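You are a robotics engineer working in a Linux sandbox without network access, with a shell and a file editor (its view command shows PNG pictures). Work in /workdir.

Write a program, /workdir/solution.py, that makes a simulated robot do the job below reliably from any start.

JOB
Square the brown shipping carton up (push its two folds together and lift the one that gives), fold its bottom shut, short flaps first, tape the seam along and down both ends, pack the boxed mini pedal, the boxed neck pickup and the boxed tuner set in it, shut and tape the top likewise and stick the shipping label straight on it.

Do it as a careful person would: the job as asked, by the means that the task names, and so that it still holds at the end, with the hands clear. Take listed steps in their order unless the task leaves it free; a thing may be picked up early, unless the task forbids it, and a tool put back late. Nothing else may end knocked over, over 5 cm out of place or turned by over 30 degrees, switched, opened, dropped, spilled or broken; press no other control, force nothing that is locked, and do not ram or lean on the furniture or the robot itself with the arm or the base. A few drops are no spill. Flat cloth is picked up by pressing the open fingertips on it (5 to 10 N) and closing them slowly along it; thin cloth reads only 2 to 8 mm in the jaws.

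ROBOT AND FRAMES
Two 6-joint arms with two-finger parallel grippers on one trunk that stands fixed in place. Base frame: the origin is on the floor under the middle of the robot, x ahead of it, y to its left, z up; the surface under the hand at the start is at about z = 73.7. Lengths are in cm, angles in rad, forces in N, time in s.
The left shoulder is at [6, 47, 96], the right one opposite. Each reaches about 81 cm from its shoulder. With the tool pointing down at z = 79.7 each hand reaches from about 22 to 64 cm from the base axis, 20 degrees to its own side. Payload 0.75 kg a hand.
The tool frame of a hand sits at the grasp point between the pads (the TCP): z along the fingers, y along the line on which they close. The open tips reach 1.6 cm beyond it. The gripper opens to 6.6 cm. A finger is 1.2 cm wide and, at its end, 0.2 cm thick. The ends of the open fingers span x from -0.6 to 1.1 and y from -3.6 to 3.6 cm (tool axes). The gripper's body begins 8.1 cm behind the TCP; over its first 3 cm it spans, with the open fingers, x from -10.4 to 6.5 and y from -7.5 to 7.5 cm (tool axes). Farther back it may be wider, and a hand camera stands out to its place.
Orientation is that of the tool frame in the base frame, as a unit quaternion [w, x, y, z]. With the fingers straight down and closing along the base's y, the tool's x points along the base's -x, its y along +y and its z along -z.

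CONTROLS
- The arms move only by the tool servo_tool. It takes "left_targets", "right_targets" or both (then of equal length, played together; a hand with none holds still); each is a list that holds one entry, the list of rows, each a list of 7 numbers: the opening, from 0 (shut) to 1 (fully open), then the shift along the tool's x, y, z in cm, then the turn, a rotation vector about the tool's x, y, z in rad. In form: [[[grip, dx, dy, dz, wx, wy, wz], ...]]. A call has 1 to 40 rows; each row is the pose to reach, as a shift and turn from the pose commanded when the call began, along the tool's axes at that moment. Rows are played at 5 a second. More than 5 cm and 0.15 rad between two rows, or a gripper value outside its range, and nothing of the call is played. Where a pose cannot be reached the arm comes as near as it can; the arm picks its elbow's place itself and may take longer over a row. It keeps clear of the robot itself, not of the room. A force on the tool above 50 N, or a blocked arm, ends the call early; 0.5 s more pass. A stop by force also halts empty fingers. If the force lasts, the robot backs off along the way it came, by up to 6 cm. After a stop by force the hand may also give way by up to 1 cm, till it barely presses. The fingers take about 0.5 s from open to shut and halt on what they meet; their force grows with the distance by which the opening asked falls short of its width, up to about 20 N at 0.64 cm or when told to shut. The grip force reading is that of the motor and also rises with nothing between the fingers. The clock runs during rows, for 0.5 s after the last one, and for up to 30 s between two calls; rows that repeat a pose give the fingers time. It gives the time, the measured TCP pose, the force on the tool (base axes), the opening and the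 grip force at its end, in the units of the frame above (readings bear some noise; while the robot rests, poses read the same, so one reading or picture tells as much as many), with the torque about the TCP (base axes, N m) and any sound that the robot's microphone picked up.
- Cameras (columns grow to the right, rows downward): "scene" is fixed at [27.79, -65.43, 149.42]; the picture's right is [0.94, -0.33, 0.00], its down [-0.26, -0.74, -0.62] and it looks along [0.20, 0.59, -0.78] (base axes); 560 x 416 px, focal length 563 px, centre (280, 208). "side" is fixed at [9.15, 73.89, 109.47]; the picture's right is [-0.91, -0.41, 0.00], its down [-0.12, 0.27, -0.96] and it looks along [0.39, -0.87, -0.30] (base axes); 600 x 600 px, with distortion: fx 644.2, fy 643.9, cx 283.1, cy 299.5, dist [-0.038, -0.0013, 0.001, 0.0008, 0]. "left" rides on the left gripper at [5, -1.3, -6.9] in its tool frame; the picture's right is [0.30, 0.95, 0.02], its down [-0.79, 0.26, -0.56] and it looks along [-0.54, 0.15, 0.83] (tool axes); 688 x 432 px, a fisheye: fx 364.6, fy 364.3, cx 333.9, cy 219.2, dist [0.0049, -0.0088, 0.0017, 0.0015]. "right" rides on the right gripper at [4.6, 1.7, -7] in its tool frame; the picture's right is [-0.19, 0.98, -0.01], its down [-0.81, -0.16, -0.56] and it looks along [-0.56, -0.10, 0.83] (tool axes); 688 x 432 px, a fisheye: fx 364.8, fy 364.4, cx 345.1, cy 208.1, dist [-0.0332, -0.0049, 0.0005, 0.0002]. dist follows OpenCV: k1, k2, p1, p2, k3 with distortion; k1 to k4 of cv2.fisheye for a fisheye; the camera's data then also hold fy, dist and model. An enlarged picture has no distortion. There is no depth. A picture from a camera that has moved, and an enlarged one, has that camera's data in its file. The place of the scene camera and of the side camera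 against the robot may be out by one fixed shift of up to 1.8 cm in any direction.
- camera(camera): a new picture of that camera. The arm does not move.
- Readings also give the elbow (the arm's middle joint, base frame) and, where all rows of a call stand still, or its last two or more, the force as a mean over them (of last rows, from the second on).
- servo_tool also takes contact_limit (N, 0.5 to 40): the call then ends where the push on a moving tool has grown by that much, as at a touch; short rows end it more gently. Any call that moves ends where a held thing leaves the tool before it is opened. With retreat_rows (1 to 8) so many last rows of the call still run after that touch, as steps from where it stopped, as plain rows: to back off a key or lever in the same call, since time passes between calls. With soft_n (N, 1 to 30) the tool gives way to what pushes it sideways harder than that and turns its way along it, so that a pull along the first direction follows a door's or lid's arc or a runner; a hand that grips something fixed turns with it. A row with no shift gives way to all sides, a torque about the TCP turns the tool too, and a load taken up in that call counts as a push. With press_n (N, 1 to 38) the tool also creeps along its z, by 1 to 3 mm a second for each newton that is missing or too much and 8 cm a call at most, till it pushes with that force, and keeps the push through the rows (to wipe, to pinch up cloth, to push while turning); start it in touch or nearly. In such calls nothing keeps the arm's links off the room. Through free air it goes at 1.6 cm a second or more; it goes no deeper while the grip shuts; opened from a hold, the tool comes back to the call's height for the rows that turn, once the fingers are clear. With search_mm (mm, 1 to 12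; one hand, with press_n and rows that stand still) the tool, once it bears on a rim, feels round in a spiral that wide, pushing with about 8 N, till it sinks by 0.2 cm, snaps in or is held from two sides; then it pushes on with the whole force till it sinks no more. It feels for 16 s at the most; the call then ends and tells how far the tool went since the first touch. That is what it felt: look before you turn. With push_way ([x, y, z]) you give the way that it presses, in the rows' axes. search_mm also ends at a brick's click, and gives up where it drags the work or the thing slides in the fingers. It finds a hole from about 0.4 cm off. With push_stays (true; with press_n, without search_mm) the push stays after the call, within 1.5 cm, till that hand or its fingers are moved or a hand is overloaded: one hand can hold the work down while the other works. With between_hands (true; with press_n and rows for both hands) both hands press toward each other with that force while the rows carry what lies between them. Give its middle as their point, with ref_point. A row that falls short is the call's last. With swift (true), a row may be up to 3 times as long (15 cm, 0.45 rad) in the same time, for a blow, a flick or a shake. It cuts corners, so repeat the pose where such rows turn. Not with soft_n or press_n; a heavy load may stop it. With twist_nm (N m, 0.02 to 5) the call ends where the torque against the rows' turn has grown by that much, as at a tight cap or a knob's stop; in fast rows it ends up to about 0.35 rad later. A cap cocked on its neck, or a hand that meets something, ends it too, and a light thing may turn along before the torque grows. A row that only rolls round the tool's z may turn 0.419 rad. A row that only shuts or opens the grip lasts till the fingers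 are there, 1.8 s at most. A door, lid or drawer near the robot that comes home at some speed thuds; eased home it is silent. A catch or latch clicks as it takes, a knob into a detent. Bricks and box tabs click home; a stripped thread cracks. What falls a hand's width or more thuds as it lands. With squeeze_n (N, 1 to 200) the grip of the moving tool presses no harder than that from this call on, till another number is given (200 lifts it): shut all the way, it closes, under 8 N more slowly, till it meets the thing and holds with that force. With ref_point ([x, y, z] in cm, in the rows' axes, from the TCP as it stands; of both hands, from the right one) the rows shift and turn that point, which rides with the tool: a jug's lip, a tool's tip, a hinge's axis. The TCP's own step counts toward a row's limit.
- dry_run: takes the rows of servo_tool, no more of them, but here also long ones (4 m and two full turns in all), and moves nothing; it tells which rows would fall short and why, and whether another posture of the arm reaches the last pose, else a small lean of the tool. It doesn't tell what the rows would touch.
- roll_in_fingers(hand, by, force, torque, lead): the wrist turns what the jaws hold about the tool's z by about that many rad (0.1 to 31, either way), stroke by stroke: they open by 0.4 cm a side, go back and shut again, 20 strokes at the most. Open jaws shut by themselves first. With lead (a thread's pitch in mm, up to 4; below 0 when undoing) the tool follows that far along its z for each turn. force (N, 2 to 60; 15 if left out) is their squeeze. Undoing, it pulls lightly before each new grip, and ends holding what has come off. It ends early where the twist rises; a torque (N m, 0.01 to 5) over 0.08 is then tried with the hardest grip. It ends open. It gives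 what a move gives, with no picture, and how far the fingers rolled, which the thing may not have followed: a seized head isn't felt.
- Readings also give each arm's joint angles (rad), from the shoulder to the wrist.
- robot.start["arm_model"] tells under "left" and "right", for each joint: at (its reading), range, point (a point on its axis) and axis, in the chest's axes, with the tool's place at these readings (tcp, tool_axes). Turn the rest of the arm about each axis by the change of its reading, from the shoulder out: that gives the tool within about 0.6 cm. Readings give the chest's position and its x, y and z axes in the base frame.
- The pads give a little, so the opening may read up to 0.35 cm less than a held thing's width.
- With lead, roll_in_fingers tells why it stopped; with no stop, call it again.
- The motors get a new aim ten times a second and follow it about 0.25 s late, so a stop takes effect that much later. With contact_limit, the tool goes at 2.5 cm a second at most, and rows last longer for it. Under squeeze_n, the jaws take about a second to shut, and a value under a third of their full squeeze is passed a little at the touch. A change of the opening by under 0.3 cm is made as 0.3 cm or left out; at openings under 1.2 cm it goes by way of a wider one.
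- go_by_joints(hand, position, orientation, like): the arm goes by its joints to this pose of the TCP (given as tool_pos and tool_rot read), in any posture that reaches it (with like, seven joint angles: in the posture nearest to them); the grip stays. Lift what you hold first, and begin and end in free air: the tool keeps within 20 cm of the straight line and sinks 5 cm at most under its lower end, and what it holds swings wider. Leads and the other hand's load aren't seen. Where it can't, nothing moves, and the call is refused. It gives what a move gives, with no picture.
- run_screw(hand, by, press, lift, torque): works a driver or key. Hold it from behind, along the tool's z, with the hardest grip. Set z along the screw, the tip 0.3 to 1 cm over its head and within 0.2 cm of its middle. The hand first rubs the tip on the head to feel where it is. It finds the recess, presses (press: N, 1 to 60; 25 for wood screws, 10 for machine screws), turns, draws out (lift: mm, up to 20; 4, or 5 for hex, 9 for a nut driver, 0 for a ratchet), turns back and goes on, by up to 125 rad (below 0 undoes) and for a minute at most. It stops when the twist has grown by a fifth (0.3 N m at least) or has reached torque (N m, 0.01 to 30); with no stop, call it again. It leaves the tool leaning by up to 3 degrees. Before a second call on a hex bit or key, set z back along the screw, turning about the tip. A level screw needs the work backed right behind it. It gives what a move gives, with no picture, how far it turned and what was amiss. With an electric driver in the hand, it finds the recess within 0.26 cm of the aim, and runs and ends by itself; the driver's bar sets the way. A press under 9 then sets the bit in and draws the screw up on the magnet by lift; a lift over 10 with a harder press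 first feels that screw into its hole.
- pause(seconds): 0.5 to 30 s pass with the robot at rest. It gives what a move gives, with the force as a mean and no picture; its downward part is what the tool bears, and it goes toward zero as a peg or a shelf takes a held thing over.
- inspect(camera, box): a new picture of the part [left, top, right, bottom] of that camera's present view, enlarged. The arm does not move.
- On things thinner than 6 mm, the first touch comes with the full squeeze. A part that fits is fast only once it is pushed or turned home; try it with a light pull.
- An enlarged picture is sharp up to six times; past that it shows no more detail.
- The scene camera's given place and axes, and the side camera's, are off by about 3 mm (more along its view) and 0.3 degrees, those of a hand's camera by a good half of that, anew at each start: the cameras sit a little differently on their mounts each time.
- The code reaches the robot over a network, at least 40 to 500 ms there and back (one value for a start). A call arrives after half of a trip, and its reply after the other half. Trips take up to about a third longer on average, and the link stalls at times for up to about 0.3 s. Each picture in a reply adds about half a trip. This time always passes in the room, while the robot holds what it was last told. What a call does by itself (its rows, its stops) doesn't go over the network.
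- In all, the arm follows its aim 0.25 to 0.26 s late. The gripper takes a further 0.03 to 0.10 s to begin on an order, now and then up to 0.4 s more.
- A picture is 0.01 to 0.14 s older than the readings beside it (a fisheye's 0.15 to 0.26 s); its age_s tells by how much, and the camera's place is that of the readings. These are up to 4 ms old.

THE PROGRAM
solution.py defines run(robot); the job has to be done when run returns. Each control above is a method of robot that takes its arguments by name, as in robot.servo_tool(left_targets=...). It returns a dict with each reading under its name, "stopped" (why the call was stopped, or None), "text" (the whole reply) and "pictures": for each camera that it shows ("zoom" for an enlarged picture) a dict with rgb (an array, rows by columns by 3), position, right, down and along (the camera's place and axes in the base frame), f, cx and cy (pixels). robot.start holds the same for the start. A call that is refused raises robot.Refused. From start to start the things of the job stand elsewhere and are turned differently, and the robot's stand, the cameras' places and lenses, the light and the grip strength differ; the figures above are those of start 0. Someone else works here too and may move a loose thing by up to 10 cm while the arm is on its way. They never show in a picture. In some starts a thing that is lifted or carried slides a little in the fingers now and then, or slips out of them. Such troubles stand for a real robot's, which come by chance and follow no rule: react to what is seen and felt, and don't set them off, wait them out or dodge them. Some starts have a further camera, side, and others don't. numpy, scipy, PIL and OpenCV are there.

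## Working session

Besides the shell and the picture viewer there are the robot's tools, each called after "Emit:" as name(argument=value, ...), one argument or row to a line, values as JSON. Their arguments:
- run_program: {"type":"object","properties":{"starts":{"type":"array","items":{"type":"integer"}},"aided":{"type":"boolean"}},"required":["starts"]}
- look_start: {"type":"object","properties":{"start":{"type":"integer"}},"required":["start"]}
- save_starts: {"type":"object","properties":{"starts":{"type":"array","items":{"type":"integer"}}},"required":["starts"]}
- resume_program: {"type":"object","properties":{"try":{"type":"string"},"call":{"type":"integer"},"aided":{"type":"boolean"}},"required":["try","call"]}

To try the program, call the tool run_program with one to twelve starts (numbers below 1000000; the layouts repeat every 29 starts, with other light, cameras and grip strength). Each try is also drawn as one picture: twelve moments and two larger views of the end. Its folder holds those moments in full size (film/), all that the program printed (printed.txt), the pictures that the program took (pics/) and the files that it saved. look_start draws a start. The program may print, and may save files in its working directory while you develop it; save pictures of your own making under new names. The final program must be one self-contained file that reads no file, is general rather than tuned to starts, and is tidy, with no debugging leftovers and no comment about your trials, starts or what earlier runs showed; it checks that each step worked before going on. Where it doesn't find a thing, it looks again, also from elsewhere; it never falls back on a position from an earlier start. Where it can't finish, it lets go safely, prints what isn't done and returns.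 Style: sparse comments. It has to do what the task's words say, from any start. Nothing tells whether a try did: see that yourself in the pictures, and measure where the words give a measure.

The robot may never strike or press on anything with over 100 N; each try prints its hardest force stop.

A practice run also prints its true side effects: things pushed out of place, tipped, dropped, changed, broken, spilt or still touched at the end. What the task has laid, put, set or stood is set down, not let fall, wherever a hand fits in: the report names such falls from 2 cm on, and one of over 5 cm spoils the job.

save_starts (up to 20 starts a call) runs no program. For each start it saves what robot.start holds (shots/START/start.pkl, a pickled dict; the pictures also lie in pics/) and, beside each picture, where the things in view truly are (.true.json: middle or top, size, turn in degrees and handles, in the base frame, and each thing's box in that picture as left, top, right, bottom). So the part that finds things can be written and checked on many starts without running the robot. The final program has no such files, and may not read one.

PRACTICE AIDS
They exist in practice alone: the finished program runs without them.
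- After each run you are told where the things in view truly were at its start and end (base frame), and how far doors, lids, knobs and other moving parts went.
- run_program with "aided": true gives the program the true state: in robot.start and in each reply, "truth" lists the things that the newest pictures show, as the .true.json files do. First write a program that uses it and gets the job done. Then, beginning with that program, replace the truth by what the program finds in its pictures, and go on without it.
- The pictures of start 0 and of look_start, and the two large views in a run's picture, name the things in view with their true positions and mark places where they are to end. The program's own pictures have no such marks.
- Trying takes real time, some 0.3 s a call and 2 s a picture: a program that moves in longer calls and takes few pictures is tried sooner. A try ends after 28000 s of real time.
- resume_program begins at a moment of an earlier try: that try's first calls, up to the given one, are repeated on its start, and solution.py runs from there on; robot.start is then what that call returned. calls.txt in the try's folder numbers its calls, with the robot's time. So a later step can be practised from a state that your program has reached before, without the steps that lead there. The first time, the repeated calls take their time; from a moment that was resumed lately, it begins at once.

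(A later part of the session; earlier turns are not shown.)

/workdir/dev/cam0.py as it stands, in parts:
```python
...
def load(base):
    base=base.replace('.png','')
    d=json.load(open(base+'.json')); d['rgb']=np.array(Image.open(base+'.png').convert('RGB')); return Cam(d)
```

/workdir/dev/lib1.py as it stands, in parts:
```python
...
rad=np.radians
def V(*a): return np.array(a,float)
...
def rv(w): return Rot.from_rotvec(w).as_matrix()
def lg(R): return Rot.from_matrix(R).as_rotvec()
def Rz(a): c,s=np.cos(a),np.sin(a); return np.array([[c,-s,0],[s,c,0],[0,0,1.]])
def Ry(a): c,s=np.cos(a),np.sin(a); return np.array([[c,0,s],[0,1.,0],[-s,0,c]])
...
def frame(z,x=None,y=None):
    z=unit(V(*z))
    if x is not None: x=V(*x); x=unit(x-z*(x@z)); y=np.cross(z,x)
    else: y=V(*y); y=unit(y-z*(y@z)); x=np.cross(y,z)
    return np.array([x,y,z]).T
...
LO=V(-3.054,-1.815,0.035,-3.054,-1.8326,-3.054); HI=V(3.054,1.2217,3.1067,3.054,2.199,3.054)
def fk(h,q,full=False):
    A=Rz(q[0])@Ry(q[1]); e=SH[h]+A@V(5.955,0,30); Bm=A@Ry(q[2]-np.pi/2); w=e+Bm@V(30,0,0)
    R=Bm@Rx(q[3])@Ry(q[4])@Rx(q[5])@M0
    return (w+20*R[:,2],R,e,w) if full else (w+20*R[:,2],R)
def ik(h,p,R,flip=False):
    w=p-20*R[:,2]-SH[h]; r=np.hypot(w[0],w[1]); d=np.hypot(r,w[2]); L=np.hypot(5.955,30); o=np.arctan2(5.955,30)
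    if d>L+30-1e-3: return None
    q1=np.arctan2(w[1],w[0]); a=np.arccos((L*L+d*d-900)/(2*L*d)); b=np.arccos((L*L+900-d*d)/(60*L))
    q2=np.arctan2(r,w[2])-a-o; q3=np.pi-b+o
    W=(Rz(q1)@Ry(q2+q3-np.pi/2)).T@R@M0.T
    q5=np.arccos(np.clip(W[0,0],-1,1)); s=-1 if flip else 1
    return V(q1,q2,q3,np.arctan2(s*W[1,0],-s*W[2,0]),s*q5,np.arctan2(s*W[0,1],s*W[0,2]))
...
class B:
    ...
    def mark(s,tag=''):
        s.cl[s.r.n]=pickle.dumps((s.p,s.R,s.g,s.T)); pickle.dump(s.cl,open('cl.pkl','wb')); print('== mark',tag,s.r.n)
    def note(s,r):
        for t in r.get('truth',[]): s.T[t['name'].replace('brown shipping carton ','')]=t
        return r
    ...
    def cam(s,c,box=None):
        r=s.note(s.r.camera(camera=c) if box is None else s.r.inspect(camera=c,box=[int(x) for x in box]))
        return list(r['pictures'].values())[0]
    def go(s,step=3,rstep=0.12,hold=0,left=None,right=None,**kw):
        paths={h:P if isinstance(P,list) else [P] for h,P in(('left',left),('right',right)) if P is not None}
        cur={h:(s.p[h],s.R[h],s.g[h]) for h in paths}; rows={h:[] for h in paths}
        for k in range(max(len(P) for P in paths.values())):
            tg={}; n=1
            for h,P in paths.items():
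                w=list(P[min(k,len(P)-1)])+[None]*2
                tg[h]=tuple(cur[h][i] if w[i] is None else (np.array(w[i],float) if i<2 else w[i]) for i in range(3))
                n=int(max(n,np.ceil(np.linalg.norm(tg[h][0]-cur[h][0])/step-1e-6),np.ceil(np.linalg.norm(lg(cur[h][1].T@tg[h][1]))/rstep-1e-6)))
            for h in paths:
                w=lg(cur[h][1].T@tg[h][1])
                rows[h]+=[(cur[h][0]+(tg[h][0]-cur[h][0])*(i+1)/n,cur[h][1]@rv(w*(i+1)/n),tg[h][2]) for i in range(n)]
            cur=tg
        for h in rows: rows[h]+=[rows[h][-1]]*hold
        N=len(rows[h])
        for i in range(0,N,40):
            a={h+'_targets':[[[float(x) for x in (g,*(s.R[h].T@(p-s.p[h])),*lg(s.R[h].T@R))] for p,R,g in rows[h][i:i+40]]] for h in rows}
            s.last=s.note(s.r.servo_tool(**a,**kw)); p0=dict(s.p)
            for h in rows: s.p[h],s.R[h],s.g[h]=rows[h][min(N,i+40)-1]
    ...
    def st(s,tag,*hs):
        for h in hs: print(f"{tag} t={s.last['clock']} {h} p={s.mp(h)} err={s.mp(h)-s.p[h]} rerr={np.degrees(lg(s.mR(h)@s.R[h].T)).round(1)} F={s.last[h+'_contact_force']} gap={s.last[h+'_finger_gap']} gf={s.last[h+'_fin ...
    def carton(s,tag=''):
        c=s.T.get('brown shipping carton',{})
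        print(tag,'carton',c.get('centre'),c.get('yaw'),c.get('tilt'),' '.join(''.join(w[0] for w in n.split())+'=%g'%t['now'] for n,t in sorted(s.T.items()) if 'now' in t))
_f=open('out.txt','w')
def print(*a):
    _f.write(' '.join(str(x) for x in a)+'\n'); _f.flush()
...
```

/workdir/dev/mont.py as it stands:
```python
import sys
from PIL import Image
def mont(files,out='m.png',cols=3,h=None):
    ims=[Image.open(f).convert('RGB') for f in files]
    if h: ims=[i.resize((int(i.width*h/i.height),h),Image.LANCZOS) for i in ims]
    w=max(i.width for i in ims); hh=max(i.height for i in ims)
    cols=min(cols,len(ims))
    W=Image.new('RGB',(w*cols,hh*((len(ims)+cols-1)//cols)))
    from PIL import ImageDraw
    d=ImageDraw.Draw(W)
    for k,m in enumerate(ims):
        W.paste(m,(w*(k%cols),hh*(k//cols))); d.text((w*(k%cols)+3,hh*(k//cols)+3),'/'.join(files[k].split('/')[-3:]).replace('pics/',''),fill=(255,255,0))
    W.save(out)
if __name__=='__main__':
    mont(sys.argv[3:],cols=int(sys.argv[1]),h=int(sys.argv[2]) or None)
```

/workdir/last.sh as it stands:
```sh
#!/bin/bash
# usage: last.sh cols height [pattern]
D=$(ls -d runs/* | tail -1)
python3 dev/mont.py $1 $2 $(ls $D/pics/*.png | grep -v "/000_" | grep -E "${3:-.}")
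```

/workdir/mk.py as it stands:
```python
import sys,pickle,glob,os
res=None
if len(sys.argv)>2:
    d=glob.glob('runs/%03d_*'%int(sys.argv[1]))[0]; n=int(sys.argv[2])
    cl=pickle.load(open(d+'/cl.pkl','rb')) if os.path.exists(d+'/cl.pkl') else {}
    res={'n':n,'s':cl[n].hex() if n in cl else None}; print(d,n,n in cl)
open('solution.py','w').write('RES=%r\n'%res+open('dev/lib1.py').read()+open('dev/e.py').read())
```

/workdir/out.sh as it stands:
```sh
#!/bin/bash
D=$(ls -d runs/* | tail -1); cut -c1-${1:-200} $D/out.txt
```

Emit:
resume_program(
  try="018_start2",
  call=22,
  aided=true,
)

```text
start 2: the program ran to its end; ended at 44 s after 20 calls; force stops 0; side effects: ship box left bottom is still touched; ship gun is still touched; picture: runs/019_start2/film.png
truly, at the start (base frame, cm): brown shipping carton middle [42.6, -10.9, 73.9], turned -100.0 degrees; boxed mini pedal middle [33.5, 19.7, 75.9], turned -99.0 degrees; brown shipping carton inside top [38.2, -10.1, 82.6], turned -100.0 degrees; boxed neck pickup middle [50.5, 23.7, 75.6], turned 85.0 degrees; boxed tuner set middle [41.8, 20.6, 75.7], turned 70.0 degrees; shipping label middle [61.8, 20.1, 81.3], turned -74.0 degrees; brown shipping carton left bottom flap middle [34.3, -5.8, 74.6], turned to 0.0 degrees (shut 90.0, open 0.0); brown shipping carton front bottom flap middle [33.3, -9.2, 73.9], turned to 0.0 degrees (shut 90.0, open 0.0); brown shipping carton left wall middle [43.2, -7.4, 74.6], turned to 2.0 degrees (shut 90.0, open 0.0); brown shipping carton back bottom flap middle [30.3, -25.9, 74.9], turned to 0.0 degrees (shut 90.0, open 0.0); brown shipping carton right bottom flap middle [30.0, -29.4, 74.2], turned to -0.0 degrees (shut 90.0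, open 0.0); brown shipping carton back wall middle [39.5, -27.6, 74.9], turned to 178.0 degrees (shut 90.0, open 0.0); brown shipping carton left top flap middle [52.0, -9.1, 74.6], turned to 0.0 degrees (shut 90.0, open 0.0); brown shipping carton front top flap middle [51.8, -12.6, 73.9], turned to 0.0 degrees (shut 90.0, open 0.0); power lead middle [42.6, 35.1, 74.0]; brown shipping carton right wall middle [38.9, -31.1, 74.2], turned to 2.0 degrees (shut 90.0, open 0.0)
truly, at the end (base frame, cm): brown shipping carton middle [48.0, -13.0, 73.9], turned -137.0 degrees; boxed mini pedal middle [33.5, 19.7, 75.9], turned -99.0 degrees; brown shipping carton inside top [44.9, -9.7, 82.6], turned -137.0 degrees; boxed neck pickup middle [50.5, 23.7, 75.6], turned 85.0 degrees; boxed tuner set middle [41.8, 20.6, 75.7], turned 70.0 degrees; shipping label middle [61.8, 20.1, 81.3], turned -74.0 degrees; brown shipping carton left bottom flap middle [44.4, -4.0, 74.6], turned to 0.3 degrees (shut 90.0, open 0.0); brown shipping carton front bottom flap middle [41.6, -6.1, 73.9], turned to -0.0 degrees (shut 90.0, open 0.0); brown shipping carton left wall middle [50.6, -10.6, 74.6], turned to 2.0 degrees (shut 90.0, open 0.0); red tape gun middle [36.5, -25.1, 90.2], turned -169.0 degrees; brown shipping carton left top flap middle [56.7, -17.2, 74.6], turned to -0.0 degrees (shut 90.0, open 0.0); brown shipping carton front top flap middle [54.4, -19.9, 73.9], turned to 0.0 degrees (shut 90.0, open 0.0); brown shipping carton back wall middle [35.6, -24.6, 74.9], turned to 178.0 degrees (shut 90.0, open 0.0); brown shipping carton back bottom flap middle [29.2, -17.7, 74.9], turned to 0.0 degrees (shut 90.0, open 0.0); brown shipping carton right wall middle [33.0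, -27.0, 74.2], turned to 2.0 degrees (shut 90.0, open 0.0); brown shipping carton back top flap middle [42.0, -31.5, 74.9], turned to 0.4 degrees (shut 90.0, open 0.0)
truly, parts that move: brown shipping carton left bottom flap turns from 90 (shut) to 0 (open) degrees: 0 at the start, 0 to 0.3 on the way, 0.3 at the end; brown shipping carton front bottom flap turns from 90 (shut) to 0 (open) degrees: 0 at the start, 0 to 0 on the way, -0 at the end; brown shipping carton left wall turns from 90 (shut) to 0 (open) degrees: 2 at the start, 2 to 2 on the way, 2 at the end; brown shipping carton back bottom flap turns from 90 (shut) to 0 (open) degrees: 0 at the start, 0 to 0 on the way, 0 at the end; brown shipping carton right bottom flap turns from 90 (shut) to 0 (open) degrees: -0 at the start, -0 to -0 on the way, -0 at the end; brown shipping carton back wall turns from 90 (shut) to 0 (open) degrees: 178 at the start, 178 to 178 on the way, 178 at the end; brown shipping carton left top flap turns from 90 (shut) to 0 (open) degrees: 0 at the start, 0 to 0 on the way, -0 at the end; brown shipping carton front top flap turns from 90 (shut) to 0 (open) degrees: 0 at the start, 0 to 0 on the way, 0 at the end
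```

```bash
cd /workdir; ./out.sh 260 ; ./last.sh 3 340 zoom
```

```text
 roller [ 38.9  -29.68  76.64] gx [ 0.01 -0.19 -0.98] grip at [-5.32 -0.79  0.95] slip [12.  8. -2.] F [2.7, -0.4, 6.1] gap 2.22
 roller [ 37.84 -29.68  77.6 ] gx [-0.03 -0.2  -0.98] grip at [-5.49 -0.84  0.98] slip [ 9.  8. -1.] F [2.2, 1.0, -11.9] gap 2.22
 roller [ 42.57 -25.73  77.96] gx [-0.03 -0.01 -1.  ] grip at [-5.65 -0.77  1.09] slip [10.  8. -0.] F [-12.4, -0.9, -1.0] gap 2.22
 roller [ 42.92 -25.55  78.  ] gx [-0.02 -0.   -1.  ] grip at [-5.74 -0.8   1.1 ] slip [10.  8. -1.] F [-9.7, 0.5, -0.9] gap 2.22
 roller [ 42.89 -25.36  76.6 ] gx [-0.02  0.   -1.  ] grip at [-5.65 -0.69  1.08] slip [ 9.  8. -1.] F [-5.3, -0.9, -0.9] gap 2.22
down roller [ 42.92 -25.24  76.42] gx [-0.03  0.02 -1.  ] grip at [-5.59 -0.72  1.11] slip [11.  9. -1.] F [-6.3, -0.4, 2.6] gap 2.22
down roller [ 43.04 -25.15  76.35] gx [-0.03  0.01 -1.  ] grip at [-5.62 -0.7   1.07] slip [ 9.  8. -1.] F [-8.4, 0.7, 6.9] gap 2.22
down roller [ 42.85 -25.01  76.41] gx [-0.04  0.01 -1.  ] grip at [-5.58 -0.57  1.06] slip [7. 7. 0.] F [-6.1, 1.3, 10.2] gap 2.22
== mark  32
drag roller [ 41.28 -25.48  76.32] gx [-0.04 -0.01 -1.  ] grip at [-5.54 -0.61  1.09] slip [ 9.  6. -0.] F [10.0, 0.1, 7.3] gap 2.2
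drag roller [ 39.05 -25.73  76.37] gx [-0.05 -0.01 -1.  ] grip at [-5.45 -0.56  1.  ] slip [9. 6. 0.] F [9.8, -1.7, 6.8] gap 2.2
drag roller [ 36.95 -25.87  76.37] gx [-0.05 -0.01 -1.  ] grip at [-5.39 -0.54  1.  ] slip [10.  6.  0.] F [10.0, -0.7, 5.5] gap 2.2
drag roller [ 34.95 -25.83  76.37] gx [-0.05 -0.01 -1.  ] grip at [-5.33 -0.53  1.  ] slip [10.  6.  0.] F [8.8, -0.1, 5.6] gap 2.2
drag roller [ 32.85 -25.97  76.37] gx [-0.05 -0.01 -1.  ] grip at [-5.24 -0.45  0.89] slip [10.  6.  0.] F [9.5, -0.7, 3.7] gap 2.2
drag roller [ 30.85 -25.97  76.37] gx [-0.05 -0.01 -1.  ] grip at [-5.19 -0.46  0.86] slip [10.  6.  0.] F [9.6, -0.3, 0.9] gap 2.2
== mark  42
['right wall', 'red tape gun', 'right top flap', 'back top flap', 'power plug']
```

View /workdir/m.png

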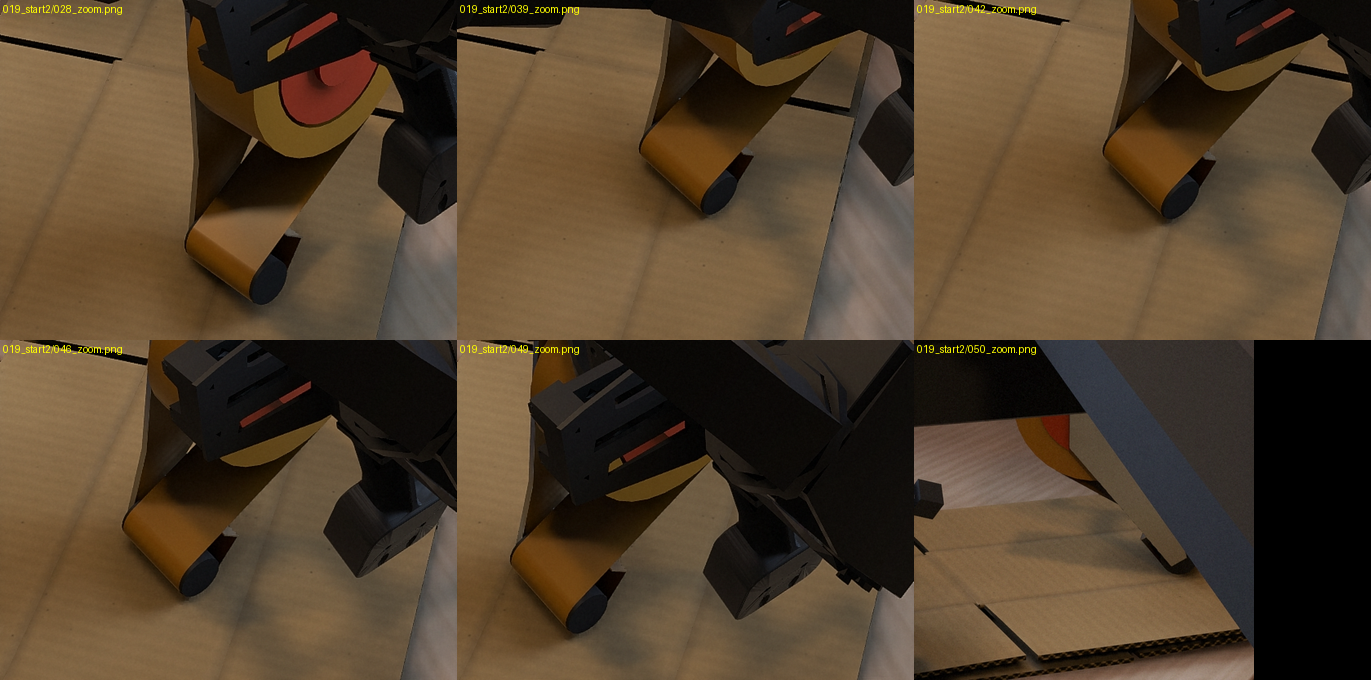

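```bash
cd /workdir; cat show.py | head -20; cat > dev/lay.py <<'E'
import sys; sys.path.insert(0,'.')
import numpy as np, cv2, json, glob
def things(s):
    T={}
    for f in glob.glob(f'shots/{s}/pics/*.true.json')+glob.glob(f'shots/{s}/*.true.json'):
        d=json.load(open(f)); d=d if isinstance(d,list) else d.get('things',d)
        for t in d: T[t['name']]=t
    return T
im=np.full((4*230,5*300,3),255,np.uint8)
for s in range(20):
    T=things(s); ox,oy=(s%5)*300,(s//5)*230
    P=lambda x,y:(int(ox+125-y*2.4),int(oy+215-x*2.4))
    def rect(c,yaw,x0,x1,y0,y1,col):
        a=np.radians(yaw); R=np.array([[np.cos(a),-np.sin(a)],[np.sin(a),np.cos(a)]]); q=[np.array(c[:2])+R@v for v in([x0,y0],[x1,y0],[x1,y1],[x0,y1])]
        cv2.polylines(im,[np.array([P(*v) for v in q])],True,col,1); return np.array(q)
    for x in(20,40,60): cv2.line(im,P(x,50),P(x,-70),(225,225,225))
    for y in(-40,-20,0,20): cv2.line(im,P(10,y),P(80,y),(225,225,225) if y else (150,150,150))
    my=[]
    for n,t in T.items():
        if n=='brown shipping carton': rect(t['centre'],t['yaw']+90,-13.6,13.6,-29,12,(0,100,160))
        elif 'size' in t and 'centre' in t and 'plug' not in n:
            q=rect(t['centre'],t['yaw'],-t['size'][0]/2,t['size'][0]/2,-t['size'][1]/2,t['size'][1]/2,(0,0,255) if 'gun' in n else (255,0,0) if 'boxed' in n else (0,0,0))
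            if 'boxed' in n: my.append(q[:,1].min())
    cv2.putText(im,f'{s} {min(my):.0f}' if my else str(s),(ox+5,oy+20),0,.5,(0,0,0))
cv2.imwrite('m.png',im)
E
python3 dev/lay.py
```

```text
import json,glob,sys,pickle
def things(s):
    d={}
    for f in sorted(glob.glob(f'shots/{s}/pics/*.true.json')):
        for t in json.load(open(f))['things']:
            t=dict(t); t.pop('box',None)
            d[(t['name'],str(t.get('centre')))]=t
    return list(d.values())
if __name__=='__main__':
    for s in sys.argv[1:]:
        print('==',s)
        for t in sorted(things(s),key=lambda t:t['name']): print(t)
```

View /workdir/m.png

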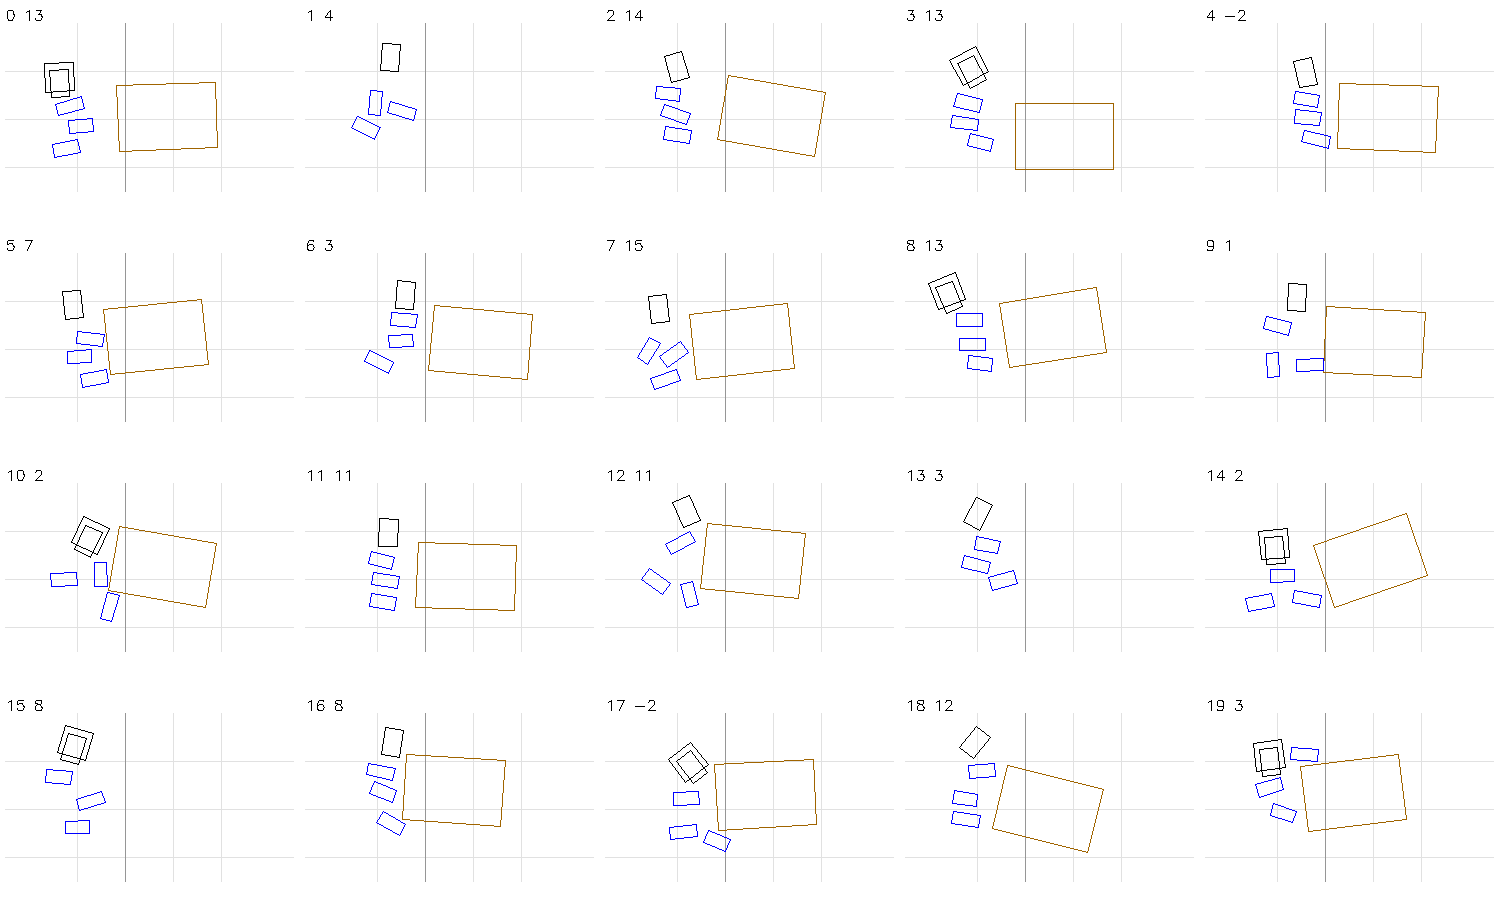

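```bash
cd /workdir; cat >> dev/lib1.py <<'E'
def chk(h,P):
    for p in P if isinstance(P,list) else [P]:
        q=ik(h,V(*p[0]),p[1]); print('ik',h,q,'' if q is not None and (q>LO).all() and (q<HI).all() else 'BAD')
E
cat > dev/e.py <<'E'
def run(robot):
    b=B(robot); z0=73.7
    c=b.T['brown shipping carton']; a=rad(c['yaw']+90); C=V(*c['centre'][:2],z0)
    tip=V(.25,0,1.6)
    def two(c,yaw,roll,half):
        o={}
        for h,s in(('left',1),('right',-1)):
            R=Rz(yaw)@Ry(roll)@frame([0,-s,0],x=[-1,0,0]); o[h]=(c+Rz(yaw)@V(0,s*half,0)-R@tip,R,1)
        return o
    b.go(**two(C+V(0,0,26),a,0,17)); b.go(**two(C+V(0,0,13.5),a,0,15)); b.st('','left','right')
    b.go(**two(C+V(0,0,13.5),a,0,11),step=.7); b.st('','left','right'); b.carton(); b.cam('scene'); b.mark()
    b.go(**two(V(38,-6,z0+23),0,0,11),step=1.5); b.st('','left','right'); b.carton()
    b.go(**two(V(41,-6,z0+23),0,np.pi/2,11),step=1.5); b.st('','left','right'); b.carton(); b.cam('scene')
    b.go(**two(V(41,-6,z0+14.3),0,np.pi/2,11),step=1); b.st('','left','right'); b.carton()
    b.go(**two(V(41,-6,z0+14.3),0,np.pi/2,16),step=.7); b.carton(); b.cam('scene'); b.cam('side'); b.carton(); b.mark()
    for n,t in b.T.items():
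        if 'pivot' in t: print(n,t['centre'],t['pivot'])
E
python3 mk.py 16 40
```

```text
runs/016_start2 40 True
```

Emit:
resume_program(
  try="016_start2",
  call=40,
  aided=true,
)

```text
start 2: the program ran to its end; ended at 73 s after 11 calls; force stops 1, the hardest at 50 N; side effects: ship tuners is still touched; picture: runs/020_start2/film.png
truly, at the start (base frame, cm): brown shipping carton middle [42.6, -10.9, 73.9], turned -100.0 degrees; boxed mini pedal middle [33.5, 19.7, 75.9], turned -99.0 degrees; brown shipping carton inside top [38.2, -10.1, 82.6], turned -100.0 degrees; boxed neck pickup middle [50.5, 23.7, 75.6], turned 85.0 degrees; boxed tuner set middle [41.8, 20.6, 75.7], turned 70.0 degrees; shipping label middle [61.8, 20.1, 81.3], turned -74.0 degrees; brown shipping carton left bottom flap middle [34.3, -5.8, 74.6], turned to 0.0 degrees (shut 90.0, open 0.0); brown shipping carton front bottom flap middle [33.3, -9.2, 73.9], turned to 0.0 degrees (shut 90.0, open 0.0); brown shipping carton left wall middle [43.2, -7.4, 74.6], turned to 2.0 degrees (shut 90.0, open 0.0); brown shipping carton back bottom flap middle [30.3, -25.9, 74.9], turned to 0.0 degrees (shut 90.0, open 0.0); brown shipping carton right bottom flap middle [30.0, -29.4, 74.2], turned to -0.0 degrees (shut 90.0, open 0.0); brown shipping carton back wall middle [39.5, -27.6, 74.9], turned to 178.0 degrees (shut 90.0, open 0.0); brown shipping carton left top flap middle [52.0, -9.1, 74.6], turned to 0.0 degrees (shut 90.0, open 0.0); brown shipping carton front top flap middle [51.8, -12.6, 73.9], turned to 0.0 degrees (shut 90.0, open 0.0); power lead middle [42.6, 35.1, 74.0]; brown shipping carton right wall middle [38.9, -31.1, 74.2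], turned to 2.0 degrees (shut 90.0, open 0.0)
truly, at the end (base frame, cm): brown shipping carton middle [27.3, -7.2, 87.4], turned -93.0 degrees; boxed mini pedal middle [33.5, 19.7, 75.9], turned -99.0 degrees; boxed neck pickup middle [50.5, 23.7, 75.6], turned 85.0 degrees; boxed tuner set middle [41.7, 20.6, 75.8], turned 70.0 degrees; shipping label middle [61.8, 20.1, 81.3], turned -74.0 degrees; brown shipping carton left wall middle [36.6, 5.3, 87.4], turned to 94.7 degrees (shut 90.0, open 0.0); brown shipping carton right wall middle [35.5, -19.1, 87.4], turned to 94.7 degrees (shut 90.0, open 0.0); brown shipping carton left bottom flap middle [36.6, 5.3, 96.4], turned to 0.2 degrees (shut 90.0, open 0.0); brown shipping carton right bottom flap middle [35.4, -19.1, 96.4], turned to -0.2 degrees (shut 90.0, open 0.0); brown shipping carton right top flap middle [35.4, -19.1, 78.4], turned to 0.0 degrees (shut 90.0, open 0.0); brown shipping carton left top flap middle [36.6, 5.3, 78.4], turned to 0.0 degrees (shut 90.0, open 0.0); brown shipping carton back wall middle [44.7, -6.6, 87.4], turned to 85.3 degrees (shut 90.0, open 0.0); brown shipping carton back bottom flap middle [44.7, -6.6, 96.8], turned to 0.0 degrees (shut 90.0, open 0.0); brown shipping carton back top flap middle [44.8, -6.6, 78.0], turned to -1.4 degrees (shut 90.0, open 0.0); brown shipping carton front bottom flap middle [27.4, -7.2, 96.8], turned to 1.2 degrees (shut 90.0, open 0.0); brown shipping carton front top flap middle [27.5, -7.2, 78.0], turned to 1.5 degrees (shut 90.0, open 0.0)
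truly, parts that move: brown shipping carton left bottom flap turns from 90 (shut) to 0 (open) degrees: 0 at the start, 0 to 0.2 on the way, 0.2 at the end; brown shipping carton front bottom flap turns from 90 (shut) to 0 (open) degrees: 0 at the start, 0 to 2.8 on the way, 1.2 at the end; brown shipping carton left wall turns from 90 (shut) to 0 (open) degrees: 2 at the start, 2 to 135 on the way, 94.7 at the end; brown shipping carton back bottom flap turns from 90 (shut) to 0 (open) degrees: 0 at the start, 0 to 0 on the way, 0 at the end; brown shipping carton right bottom flap turns from 90 (shut) to 0 (open) degrees: -0 at the start, -0.2 to -0 on the way, -0.2 at the end; brown shipping carton back wall turns from 90 (shut) to 0 (open) degrees: 178 at the start, 45 to 178 on the way, 85.3 at the end; brown shipping carton left top flap turns from 90 (shut) to 0 (open) degrees: 0 at the start, 0 to 0 on the way, 0 at the end; brown shipping carton front top flap turns from 90 (shut) to 0 (open) degrees: 0 at the start, 0 to 1.5 on the way, 1.5 at the end
```

```bash
cd /workdir; ./out.sh 130 ; ./last.sh 4 280
```

```text
 t=59.4 left p=[42.7  -4.11 86.31] err=[-3.58 -2.53 -0.89] rerr=[ 0.5  1.2 -3.4] F=[-10.8, 10.1, 7.1] gap=6.6 gf=0.1
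 t=59.4 right p=[ 38.59 -33.76  87.42] err=[-0.22  0.17  0.22] rerr=[ 0.4  0.4 -0.1] F=[-6.8, 0.2, 5.8] gap=6.6 gf=0.1
 t=61.1 left p=[46.99 -4.16 86.31] err=[ 1.61  1.32 -0.89] rerr=[0.2 1.3 2. ] F=[-10.0, 26.4, 9.2] gap=6.58 gf=0.1
 t=61.1 right p=[ 40.72 -32.89  87.46] err=[ 1.01 -2.86  0.26] rerr=[ 0.4  0.2 -4.7] F=[-12.4, -18.8, 8.0] gap=6.53 gf=0.1
 carton [45.2, -18.7, 73.9] -109.0 0 bbf=0 btf=0 bw=89.5 fbf=1.2 ftf=0.4 lbf=0.2 ltf=0 lw=90.6 rbf=-0.2 rtf=0 rw=90.5
== mark  44
 t=64.2 left p=[38.75  6.67 95.26] err=[ 0.5   0.07 -1.44] rerr=[0.2 1.9 0.8] F=[7.2, 13.5, -6.4] gap=6.6 gf=0.1
 t=64.2 right p=[ 40.9  -22.65  95.6 ] err=[ 2.65 -4.05 -1.1 ] rerr=[-0.2  1.8 -6.8] F=[-0.3, -23.3, -10.2] gap=6.6 gf=0.1
 carton [41.2, -7.9, 82.2] -92.0 4 bbf=0 btf=0 bw=84.1 fbf=1.2 ftf=0.4 lbf=0.2 ltf=0 lw=95.9 rbf=-0.2 rtf=0 rw=95.9
 t=67.6 left p=[41.9   7.37 95.68] err=[ 0.9   0.77 -0.77] rerr=[-0.1  0.8  2.1] F=[-7.4, 21.5, 3.1] gap=6.6 gf=0.2
 t=67.6 right p=[ 43.32 -22.09  96.21] err=[ 2.32 -3.49 -0.24] rerr=[-0.3  0.5 -5.7] F=[-9.8, -18.5, 2.8] gap=6.6 gf=0.1
 carton [28.7, -7.0, 93.2] -93.0 89 bbf=0 btf=0 bw=87.2 fbf=1.2 ftf=0.4 lbf=0.2 ltf=0 lw=92.8 rbf=-0.2 rtf=0 rw=92.8
 t=70.1 left p=[42.64  7.23 89.97] err=[1.64 0.63 2.22] rerr=[-3.4 -0.3  2.8] F=[-5.5, 22.7, 24.0] gap=6.6 gf=0.1
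 t=70.1 right p=[ 43.61 -22.02  89.29] err=[ 2.61 -3.42  1.54] rerr=[ 1.6  0.9 -5.6] F=[-8.9, -23.1, 19.0] gap=6.6 gf=0.2
 carton [29.1, -7.0, 87.4] -94.0 90 bbf=0 btf=2.6 bw=85.4 fbf=1.2 ftf=0.4 lbf=0.2 ltf=0 lw=94.6 rbf=-0.2 rtf=0 rw=94.6
 carton [27.3, -7.2, 87.4] -93.0 90 bbf=0 btf=-1.4 bw=85.3 fbf=1.2 ftf=0.4 lbf=0.2 ltf=0 lw=94.7 rbf=-0.2 rtf=0 rw=94.7
 carton [27.3, -7.2, 87.4] -93.0 90 bbf=0 btf=-1.4 bw=85.3 fbf=1.2 ftf=0.4 lbf=0.2 ltf=0 lw=94.7 rbf=-0.2 rtf=0 rw=94.7
== mark  51
left bottom flap [36.6, 5.3, 96.4] [36.6, 5.3, 92.1]
front bottom flap [27.4, -7.2, 96.8] [27.3, -7.2, 92.5]
left wall [36.6, 5.3, 87.4] [45.1, 5.4, 87.4]
back bottom flap [44.7, -6.6, 96.8] [44.7, -6.6, 92.5]
right bottom flap [35.4, -19.1, 96.4] [35.4, -19.1, 92.1]
back wall [44.7, -6.6, 87.4] [43.9, -18.6, 87.4]
left top flap [36.6, 5.3, 78.4] [36.6, 5.3, 82.7]
front top flap [54.1, -21.7, 74.0] [50.0, -20.3, 73.9]
right wall [35.5, -19.1, 87.4] [26.9, -19.2, 87.4]
right top flap [35.4, -19.1, 78.4] [35.4, -19.1, 82.7]
back top flap [44.8, -6.6, 78.0] [44.7, -6.6, 82.3]
```

View /workdir/m.png

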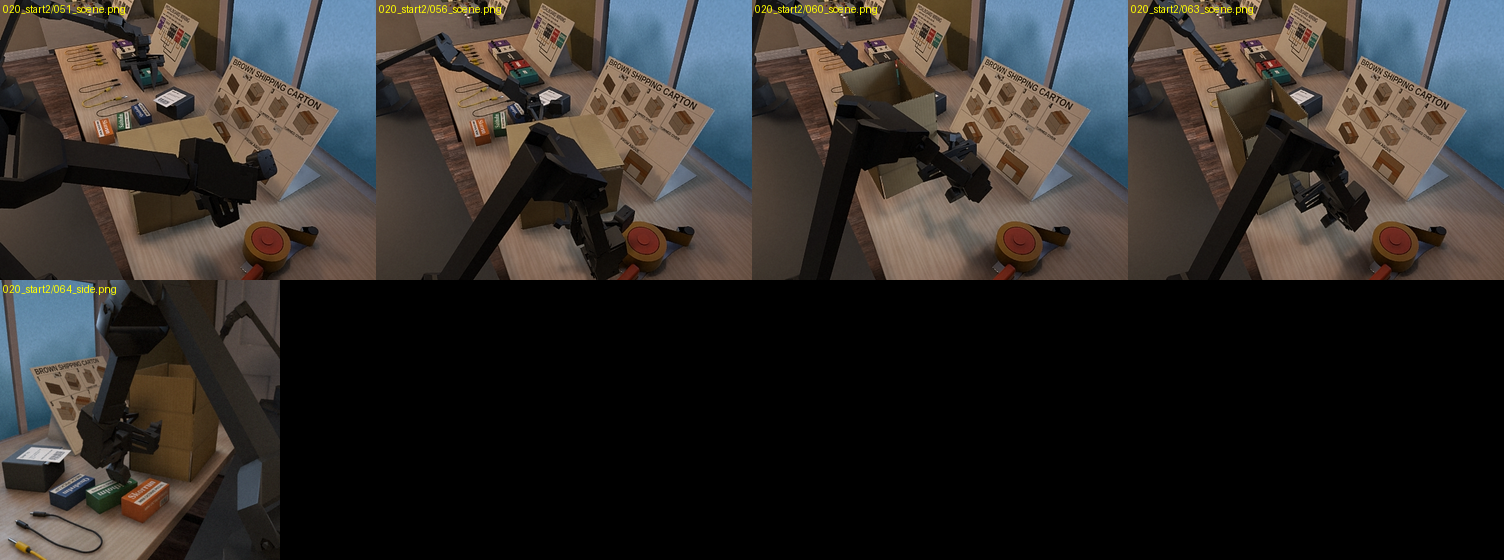

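```bash
cd /workdir; cat >> dev/lib1.py <<'E'
def resync(b,h):
    q=Rot.from_matrix(b.R[h]).as_quat(); b.last=b.note(b.r.go_by_joints(hand=h,position=[float(x) for x in b.p[h]],orientation=[float(x) for x in (q[3],*q[:3])]))
E
cat > dev/e.py <<'E'
def run(robot):
    b=B(robot); z0=73.7
    C=V(36.05,-6.9,z0+18.35); A=Rz(rad(-2.5)); tip=V(.25,0,1.6)
    def two(y,z,t,g=.5):
        o={}
        for h,s in(('left',1),('right',-1)):
            R=A@frame([0,-s*np.sin(t),-np.cos(t)],x=[0,s,0]); o[h]=(C+A@V(0,s*y,z)-R@tip,R,g)
        return o
    b.go(left=(b.p['left']+V(0,5,6),),right=(b.p['right']+V(0,-3,6),))
    b.go(**two(20,7,1.2)); resync(b,'left'); b.go(**two(15,6,1.2)); b.st('','left','right'); b.mark()
    arc=lambda ph,r=5.5:two(12.2-r*np.sin(rad(ph))+.3*np.cos(rad(ph)),r*np.cos(rad(ph))+.6*np.sin(rad(ph)),max(.2,1.2-rad(ph)*.5))
    for ph in(0,30,60,90,70,50,30,10,60,90,120,90,70,50,90,120,145,120,100,80,60):
        b.go(**arc(ph),step=1); b.carton(ph)
        if ph==145: b.st('','left','right'); b.cam('side')
    b.go(**two(12,16,.6)); b.carton(); b.cam('side'); b.cam('scene'); b.cam('left'); b.mark()
E
python3 mk.py 20 51
```

```text
runs/020_start2 51 True
```

Emit:
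resume_program(
  try="020_start2",
  call=51,
  aided=true,
)

```text
start 2: the program ran to its end; ended at 114 s after 30 calls; force stops 2, the hardest at 50 N; side effects: none; picture: runs/021_start2/film.png
truly, at the start (base frame, cm): brown shipping carton middle [42.6, -10.9, 73.9], turned -100.0 degrees; boxed mini pedal middle [33.5, 19.7, 75.9], turned -99.0 degrees; brown shipping carton inside top [38.2, -10.1, 82.6], turned -100.0 degrees; boxed neck pickup middle [50.5, 23.7, 75.6], turned 85.0 degrees; boxed tuner set middle [41.8, 20.6, 75.7], turned 70.0 degrees; shipping label middle [61.8, 20.1, 81.3], turned -74.0 degrees; brown shipping carton left bottom flap middle [34.3, -5.8, 74.6], turned to 0.0 degrees (shut 90.0, open 0.0); brown shipping carton front bottom flap middle [33.3, -9.2, 73.9], turned to 0.0 degrees (shut 90.0, open 0.0); brown shipping carton left wall middle [43.2, -7.4, 74.6], turned to 2.0 degrees (shut 90.0, open 0.0); brown shipping carton back bottom flap middle [30.3, -25.9, 74.9], turned to 0.0 degrees (shut 90.0, open 0.0); brown shipping carton right bottom flap middle [30.0, -29.4, 74.2], turned to -0.0 degrees (shut 90.0, open 0.0); brown shipping carton back wall middle [39.5, -27.6, 74.9], turned to 178.0 degrees (shut 90.0, open 0.0); brown shipping carton left top flap middle [52.0, -9.1, 74.6], turned to 0.0 degrees (shut 90.0, open 0.0); brown shipping carton front top flap middle [51.8, -12.6, 73.9], turned to 0.0 degrees (shut 90.0, open 0.0); power lead middle [42.6, 35.1, 74.0]; brown shipping carton right wall middle [38.9, -31.1, 74.2], turned to 2.0 degrees (shut 90.0, open 0.0)
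truly, at the end (base frame, cm): brown shipping carton middle [33.2, -9.7, 87.4], turned -58.0 degrees; boxed mini pedal middle [33.5, 19.7, 75.9], turned -99.0 degrees; brown shipping carton inside top [40.6, -5.1, 91.9], turned -58.0 degrees; boxed neck pickup middle [50.5, 23.7, 75.6], turned 85.0 degrees; boxed tuner set middle [40.8, 21.7, 75.7], turned 66.0 degrees; shipping label middle [61.8, 20.1, 81.3], turned -74.0 degrees; brown shipping carton left bottom flap middle [35.9, 1.0, 95.6], turned to 34.4 degrees (shut 90.0, open 0.0); brown shipping carton front bottom flap middle [32.1, -10.4, 96.6], turned to -18.0 degrees (shut 90.0, open 0.0); brown shipping carton right bottom flap middle [47.8, -17.5, 96.4], turned to -1.1 degrees (shut 90.0, open 0.0); brown shipping carton back bottom flap middle [49.8, -4.3, 96.8], turned to -1.3 degrees (shut 90.0, open 0.0); brown shipping carton left wall middle [35.1, 3.4, 87.4], turned to 75.9 degrees (shut 90.0, open 0.0); brown shipping carton right wall middle [47.8, -17.4, 87.4], turned to 75.9 degrees (shut 90.0, open 0.0); brown shipping carton back wall middle [49.7, -4.4, 87.4], turned to 104.1 degrees (shut 90.0, open 0.0); brown shipping carton left top flap middle [35.1, 3.4, 78.4], turned to -0.6 degrees (shut 90.0, open 0.0); brown shipping carton front top flap middle [33.2, -9.7, 78.0], turned to -0.9 degrees (shut 90.0, open 0.0); brown shipping carton right top flap middle [47.8, -17.5, 78.4], turned to -1.2 degrees (shut 90.0, open 0.0)
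truly, parts that move: brown shipping carton left bottom flap turns from 90 (shut) to 0 (open) degrees: 0 at the start, 0 to 66.3 on the way, 34.4 at the end; brown shipping carton front bottom flap turns from 90 (shut) to 0 (open) degrees: 0 at the start, -41 to 1.2 on the way, -18 at the end; brown shipping carton left wall turns from 90 (shut) to 0 (open) degrees: 2 at the start, 2 to 95.9 on the way, 75.9 at the end; brown shipping carton back bottom flap turns from 90 (shut) to 0 (open) degrees: 0 at the start, -2.4 to 0 on the way, -1.3 at the end; brown shipping carton right bottom flap turns from 90 (shut) to 0 (open) degrees: -0 at the start, -4.1 to 12.1 on the way, -1.1 at the end; brown shipping carton back wall turns from 90 (shut) to 0 (open) degrees: 178 at the start, 84.1 to 178 on the way, 104.1 at the end; brown shipping carton left top flap turns from 90 (shut) to 0 (open) degrees: 0 at the start, -0.6 to 0 on the way, -0.6 at the end; brown shipping carton front top flap turns from 90 (shut) to 0 (open) degrees: 0 at the start, -18.9 to 2.4 on the way, -0.9 at the end
```

```bash
cd /workdir; ./out.sh 130 | sed 's/bbf.*lbf/lbf/'; ./last.sh 4 280
```

```text
  ! ['left hand out of reach, approached as far as the arm can: row 20 (row 20: joint 6 at its end (1 is at the shoulder); short b
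 t=83.9 left p=[36.53  9.76 98.3 ] err=[-0.24  0.27 -0.56] rerr=[ 0.8  0.8 -0.4] F=[-7.2, 6.4, 2.4] gap=3.3 gf=0.1
 t=83.9 right p=[ 36.52 -22.99  97.22] err=[ 1.19  0.3  -1.64] rerr=[ 0.6 46.1 -8.5] F=[-8.2, -1.9, 1.1] gap=3.3 gf=0.0
== mark  55
0 carton [27.4, -5.7, 87.4] -93.0 90 lbf=2.8 ltf=0 lw=89 rbf=2.2 rtf=0 rw=89
30 carton [28.0, -4.6, 87.4] -90.0 90 lbf=36.8 ltf=0 lw=85.4 rbf=9.1 rtf=0 rw=85.4
60 carton [31.8, -4.5, 87.4] -78.0 90 lbf=53.1 ltf=0 lw=74.9 rbf=11 rtf=-0.1 rw=74.9
90 carton [32.8, -4.2, 87.3] -78.0 90 lbf=65.9 ltf=0 lw=74.3 rbf=12.1 rtf=-1.8 rw=74.
70 carton [32.8, -4.2, 87.3] -78.0 90 lbf=66.3 ltf=0 lw=74.3 rbf=9.4 rtf=-1.6 rw=74.
50 carton [31.9, -4.2, 87.5] -76.0 90 lbf=65.9 ltf=0 lw=73.5 rbf=4.9 rtf=-1.5 rw=73.
30 carton [31.0, -4.7, 87.6] -72.0 90 lbf=55.9 ltf=0 lw=71.9 rbf=1.9 rtf=-1.4 rw=71.
10 carton [30.6, -4.8, 87.4] -72.0 90 lbf=36.6 ltf=0 lw=71.8 rbf=1.5 rtf=-1.3 rw=71.8
60 carton [32.6, -4.1, 87.4] -71.0 90 lbf=52.4 ltf=0 lw=61.3 rbf=1.5 rtf=-1.3 rw=61.
90 carton [33.7, -4.1, 87.3] -75.0 90 lbf=58.3 ltf=0 lw=65.5 rbf=3.1 rtf=-1.4 rw=65
  STOP stopped in row 3 (left hand): the force on the tool passed its limit at 50 N (the readings are from 
120 carton [33.8, -4.4, 87.4] -76.0 90 lbf=58.6 ltf=0 lw=68.7 rbf=5.8 rtf=-1.4 rw=68
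90 carton [33.9, -4.4, 87.4] -75.0 90 lbf=60.4 ltf=0 lw=66.9 rbf=5.3 rtf=-1.4 rw=66.9
70 carton [33.1, -4.2, 87.7] -76.0 91 lbf=60.7 ltf=0 lw=68.5 rbf=1.4 rtf=-1.4 rw=68.5
50 carton [32.6, -7.3, 87.4] -61.0 90 lbf=48.4 ltf=-0.2 lw=67.3 rbf=1.4 rtf=-0.9 rw=6
90 carton [34.3, -6.7, 87.3] -62.0 90 lbf=53.9 ltf=-0.2 lw=66.5 rbf=11.1 rtf=-2 rw=6
120 carton [35.3, -6.4, 87.0] -63.0 90 lbf=56.2 ltf=-0.4 lw=68.4 rbf=1.1 rtf=-4 rw=
  STOP stopped in row 3 (left hand): the force on the tool passed its limit at 50 N (the readings are from 
145 carton [35.2, -6.7, 87.3] -63.0 91 lbf=55.6 ltf=-0.6 lw=69.7 rbf=1.1 rtf=-2.9 r
 t=106.5 left p=[39.18  1.62 96.59] err=[0. 0. 0.] rerr=[0. 0. 0.] F=[-8.6, 10.5, -1.2] gap=3.3 gf=0.6
 t=106.5 right p=[ 37.09 -14.04  94.94] err=[0. 0. 0.] rerr=[0. 0. 0.] F=[-7.2, -6.8, 2.2] gap=3.1 gf=0.1
120 carton [34.9, -7.7, 87.4] -63.0 90 lbf=60.3 ltf=-0.6 lw=73 rbf=1.1 rtf=-1.2 rw=73
100 carton [34.7, -7.8, 87.4] -63.0 90 lbf=61.4 ltf=-0.6 lw=73 rbf=1.1 rtf=-1.2 rw=73
80 carton [33.8, -8.3, 87.4] -62.0 90 lbf=61.7 ltf=-0.6 lw=72.7 rbf=1.1 rtf=-1.2 rw=7
  STOP stopped in row 2 (right hand): the held thing left the tool; the commanded pose is now the measured 
60 carton [33.1, -9.5, 87.4] -58.0 90 lbf=59.6 ltf=-0.6 lw=75.7 rbf=-4.1 rtf=-1.2 rw=
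 carton [33.2, -9.7, 87.4] -58.0 90 lbf=34.4 ltf=-0.6 lw=75.9 rbf=-1.1 rtf=-1.2 rw=75.
== mark  81
```

View /workdir/m.png

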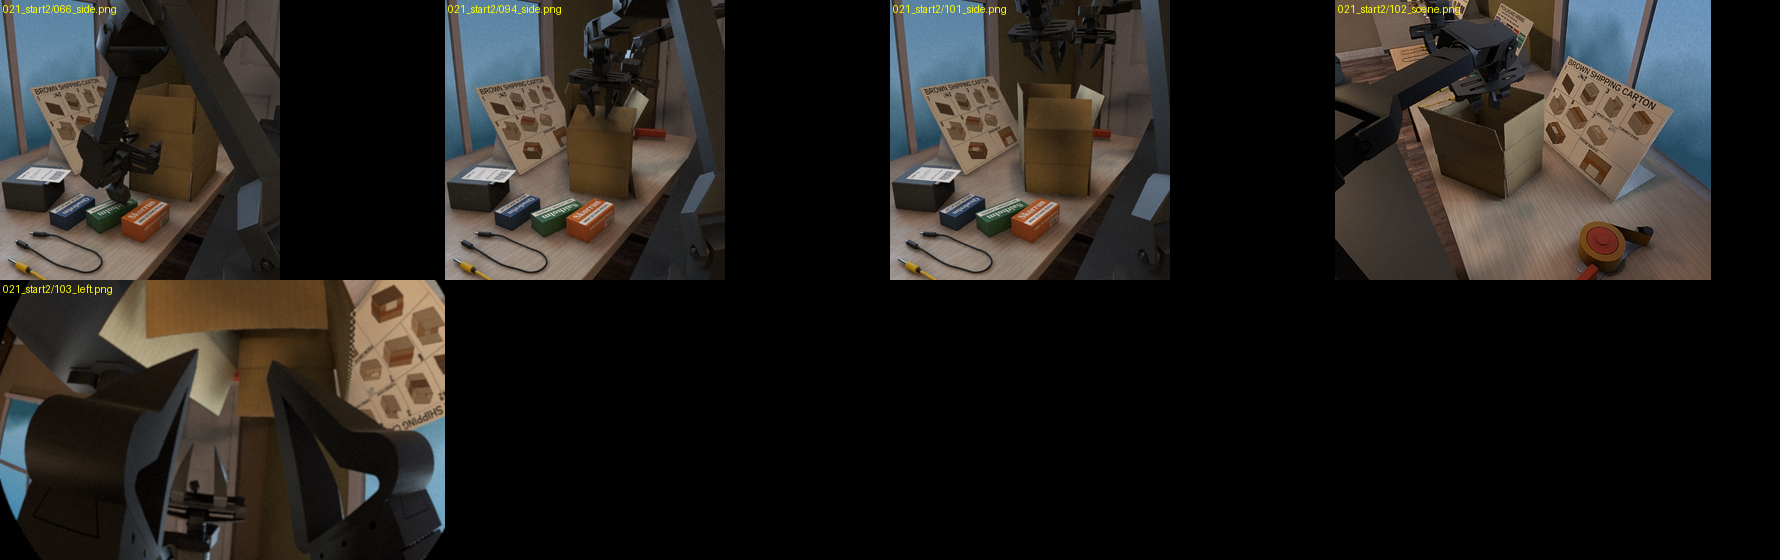

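```bash
cd /workdir; python3 - <<'E'
s=open('dev/lib1.py').read()
s=s.replace('''    if d>L+30-1e-3: return None
''','''    d=min(d,L+30-.05)
''')
a=s.index("            for h in paths:\n                w=lg("); e=s.index("            cur=tg")
s=s[:a]+'''            qs={h:(ik(h,*cur[h][:2]),ik(h,*tg[h][:2])) for h in paths}
            def pose(h,u):
                p=cur[h][0]+(tg[h][0]-cur[h][0])*u
                R=fk(h,qs[h][0]+(qs[h][1]-qs[h][0])*u)[1] if free else cur[h][1]@rv(lg(cur[h][1].T@tg[h][1])*u)
                q=ik(h,p,R); p2,R2=fk(h,np.clip(q,LO+.02,HI-.02))
                return p2,R2,np.linalg.norm(p2-p)+20*np.linalg.norm(lg(R2.T@R))
            while True:
                seg={h:[pose(h,i/n) for i in range(n+1)] for h in paths}
                if all(np.linalg.norm(lg(a[1].T@c[1]))<.148 and np.linalg.norm(a[0]-c[0])<4.9 for h in paths for a,c in zip(seg[h],seg[h][1:])) or n>200: break
                n+=1+n//6
            for h in paths:
                rows[h]+=[(p,R,tg[h][2]) for p,R,_ in seg[h][1:]]
                if max(x[2] for x in seg[h])>.2: print('  CLIP',h,round(max(x[2] for x in seg[h]),1),'end',round(seg[h][-1][2],1),qs[h][1])
'''+s[e:]
s=s.replace("left=None,right=None,**kw):\n        paths","left=None,right=None,free=False,**kw):\n        paths")
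s=s.replace('''print(tag,'carton',c.get('centre'),c.get('yaw'),c.get('tilt'),' '.join(''.join(w[0] for w in n.split())+'=%g'%t['now'] for n,t in sorted(s.T.items()) if 'now' in t))''','''print(tag,'carton',c.get('centre'),c.get('yaw'),c.get('tilt'),' '.join(''.join(w[0] for w in n.split())+'=%g'%t['now'] for n,t in sorted(s.T.items()) if abs(t.get('now',0))>1.9 and n not in('back wall','right wall')))''')
open('dev/lib1.py','w').write(s)
s=open('dev/e.py').read()
s=s.replace("b.go(**two(20,7,1.2));","b.go(**two(20,7,1.2),free=True);")
open('dev/e.py','w').write(s)
E
python3 mk.py 20 51
```

```text
runs/020_start2 51 True
```

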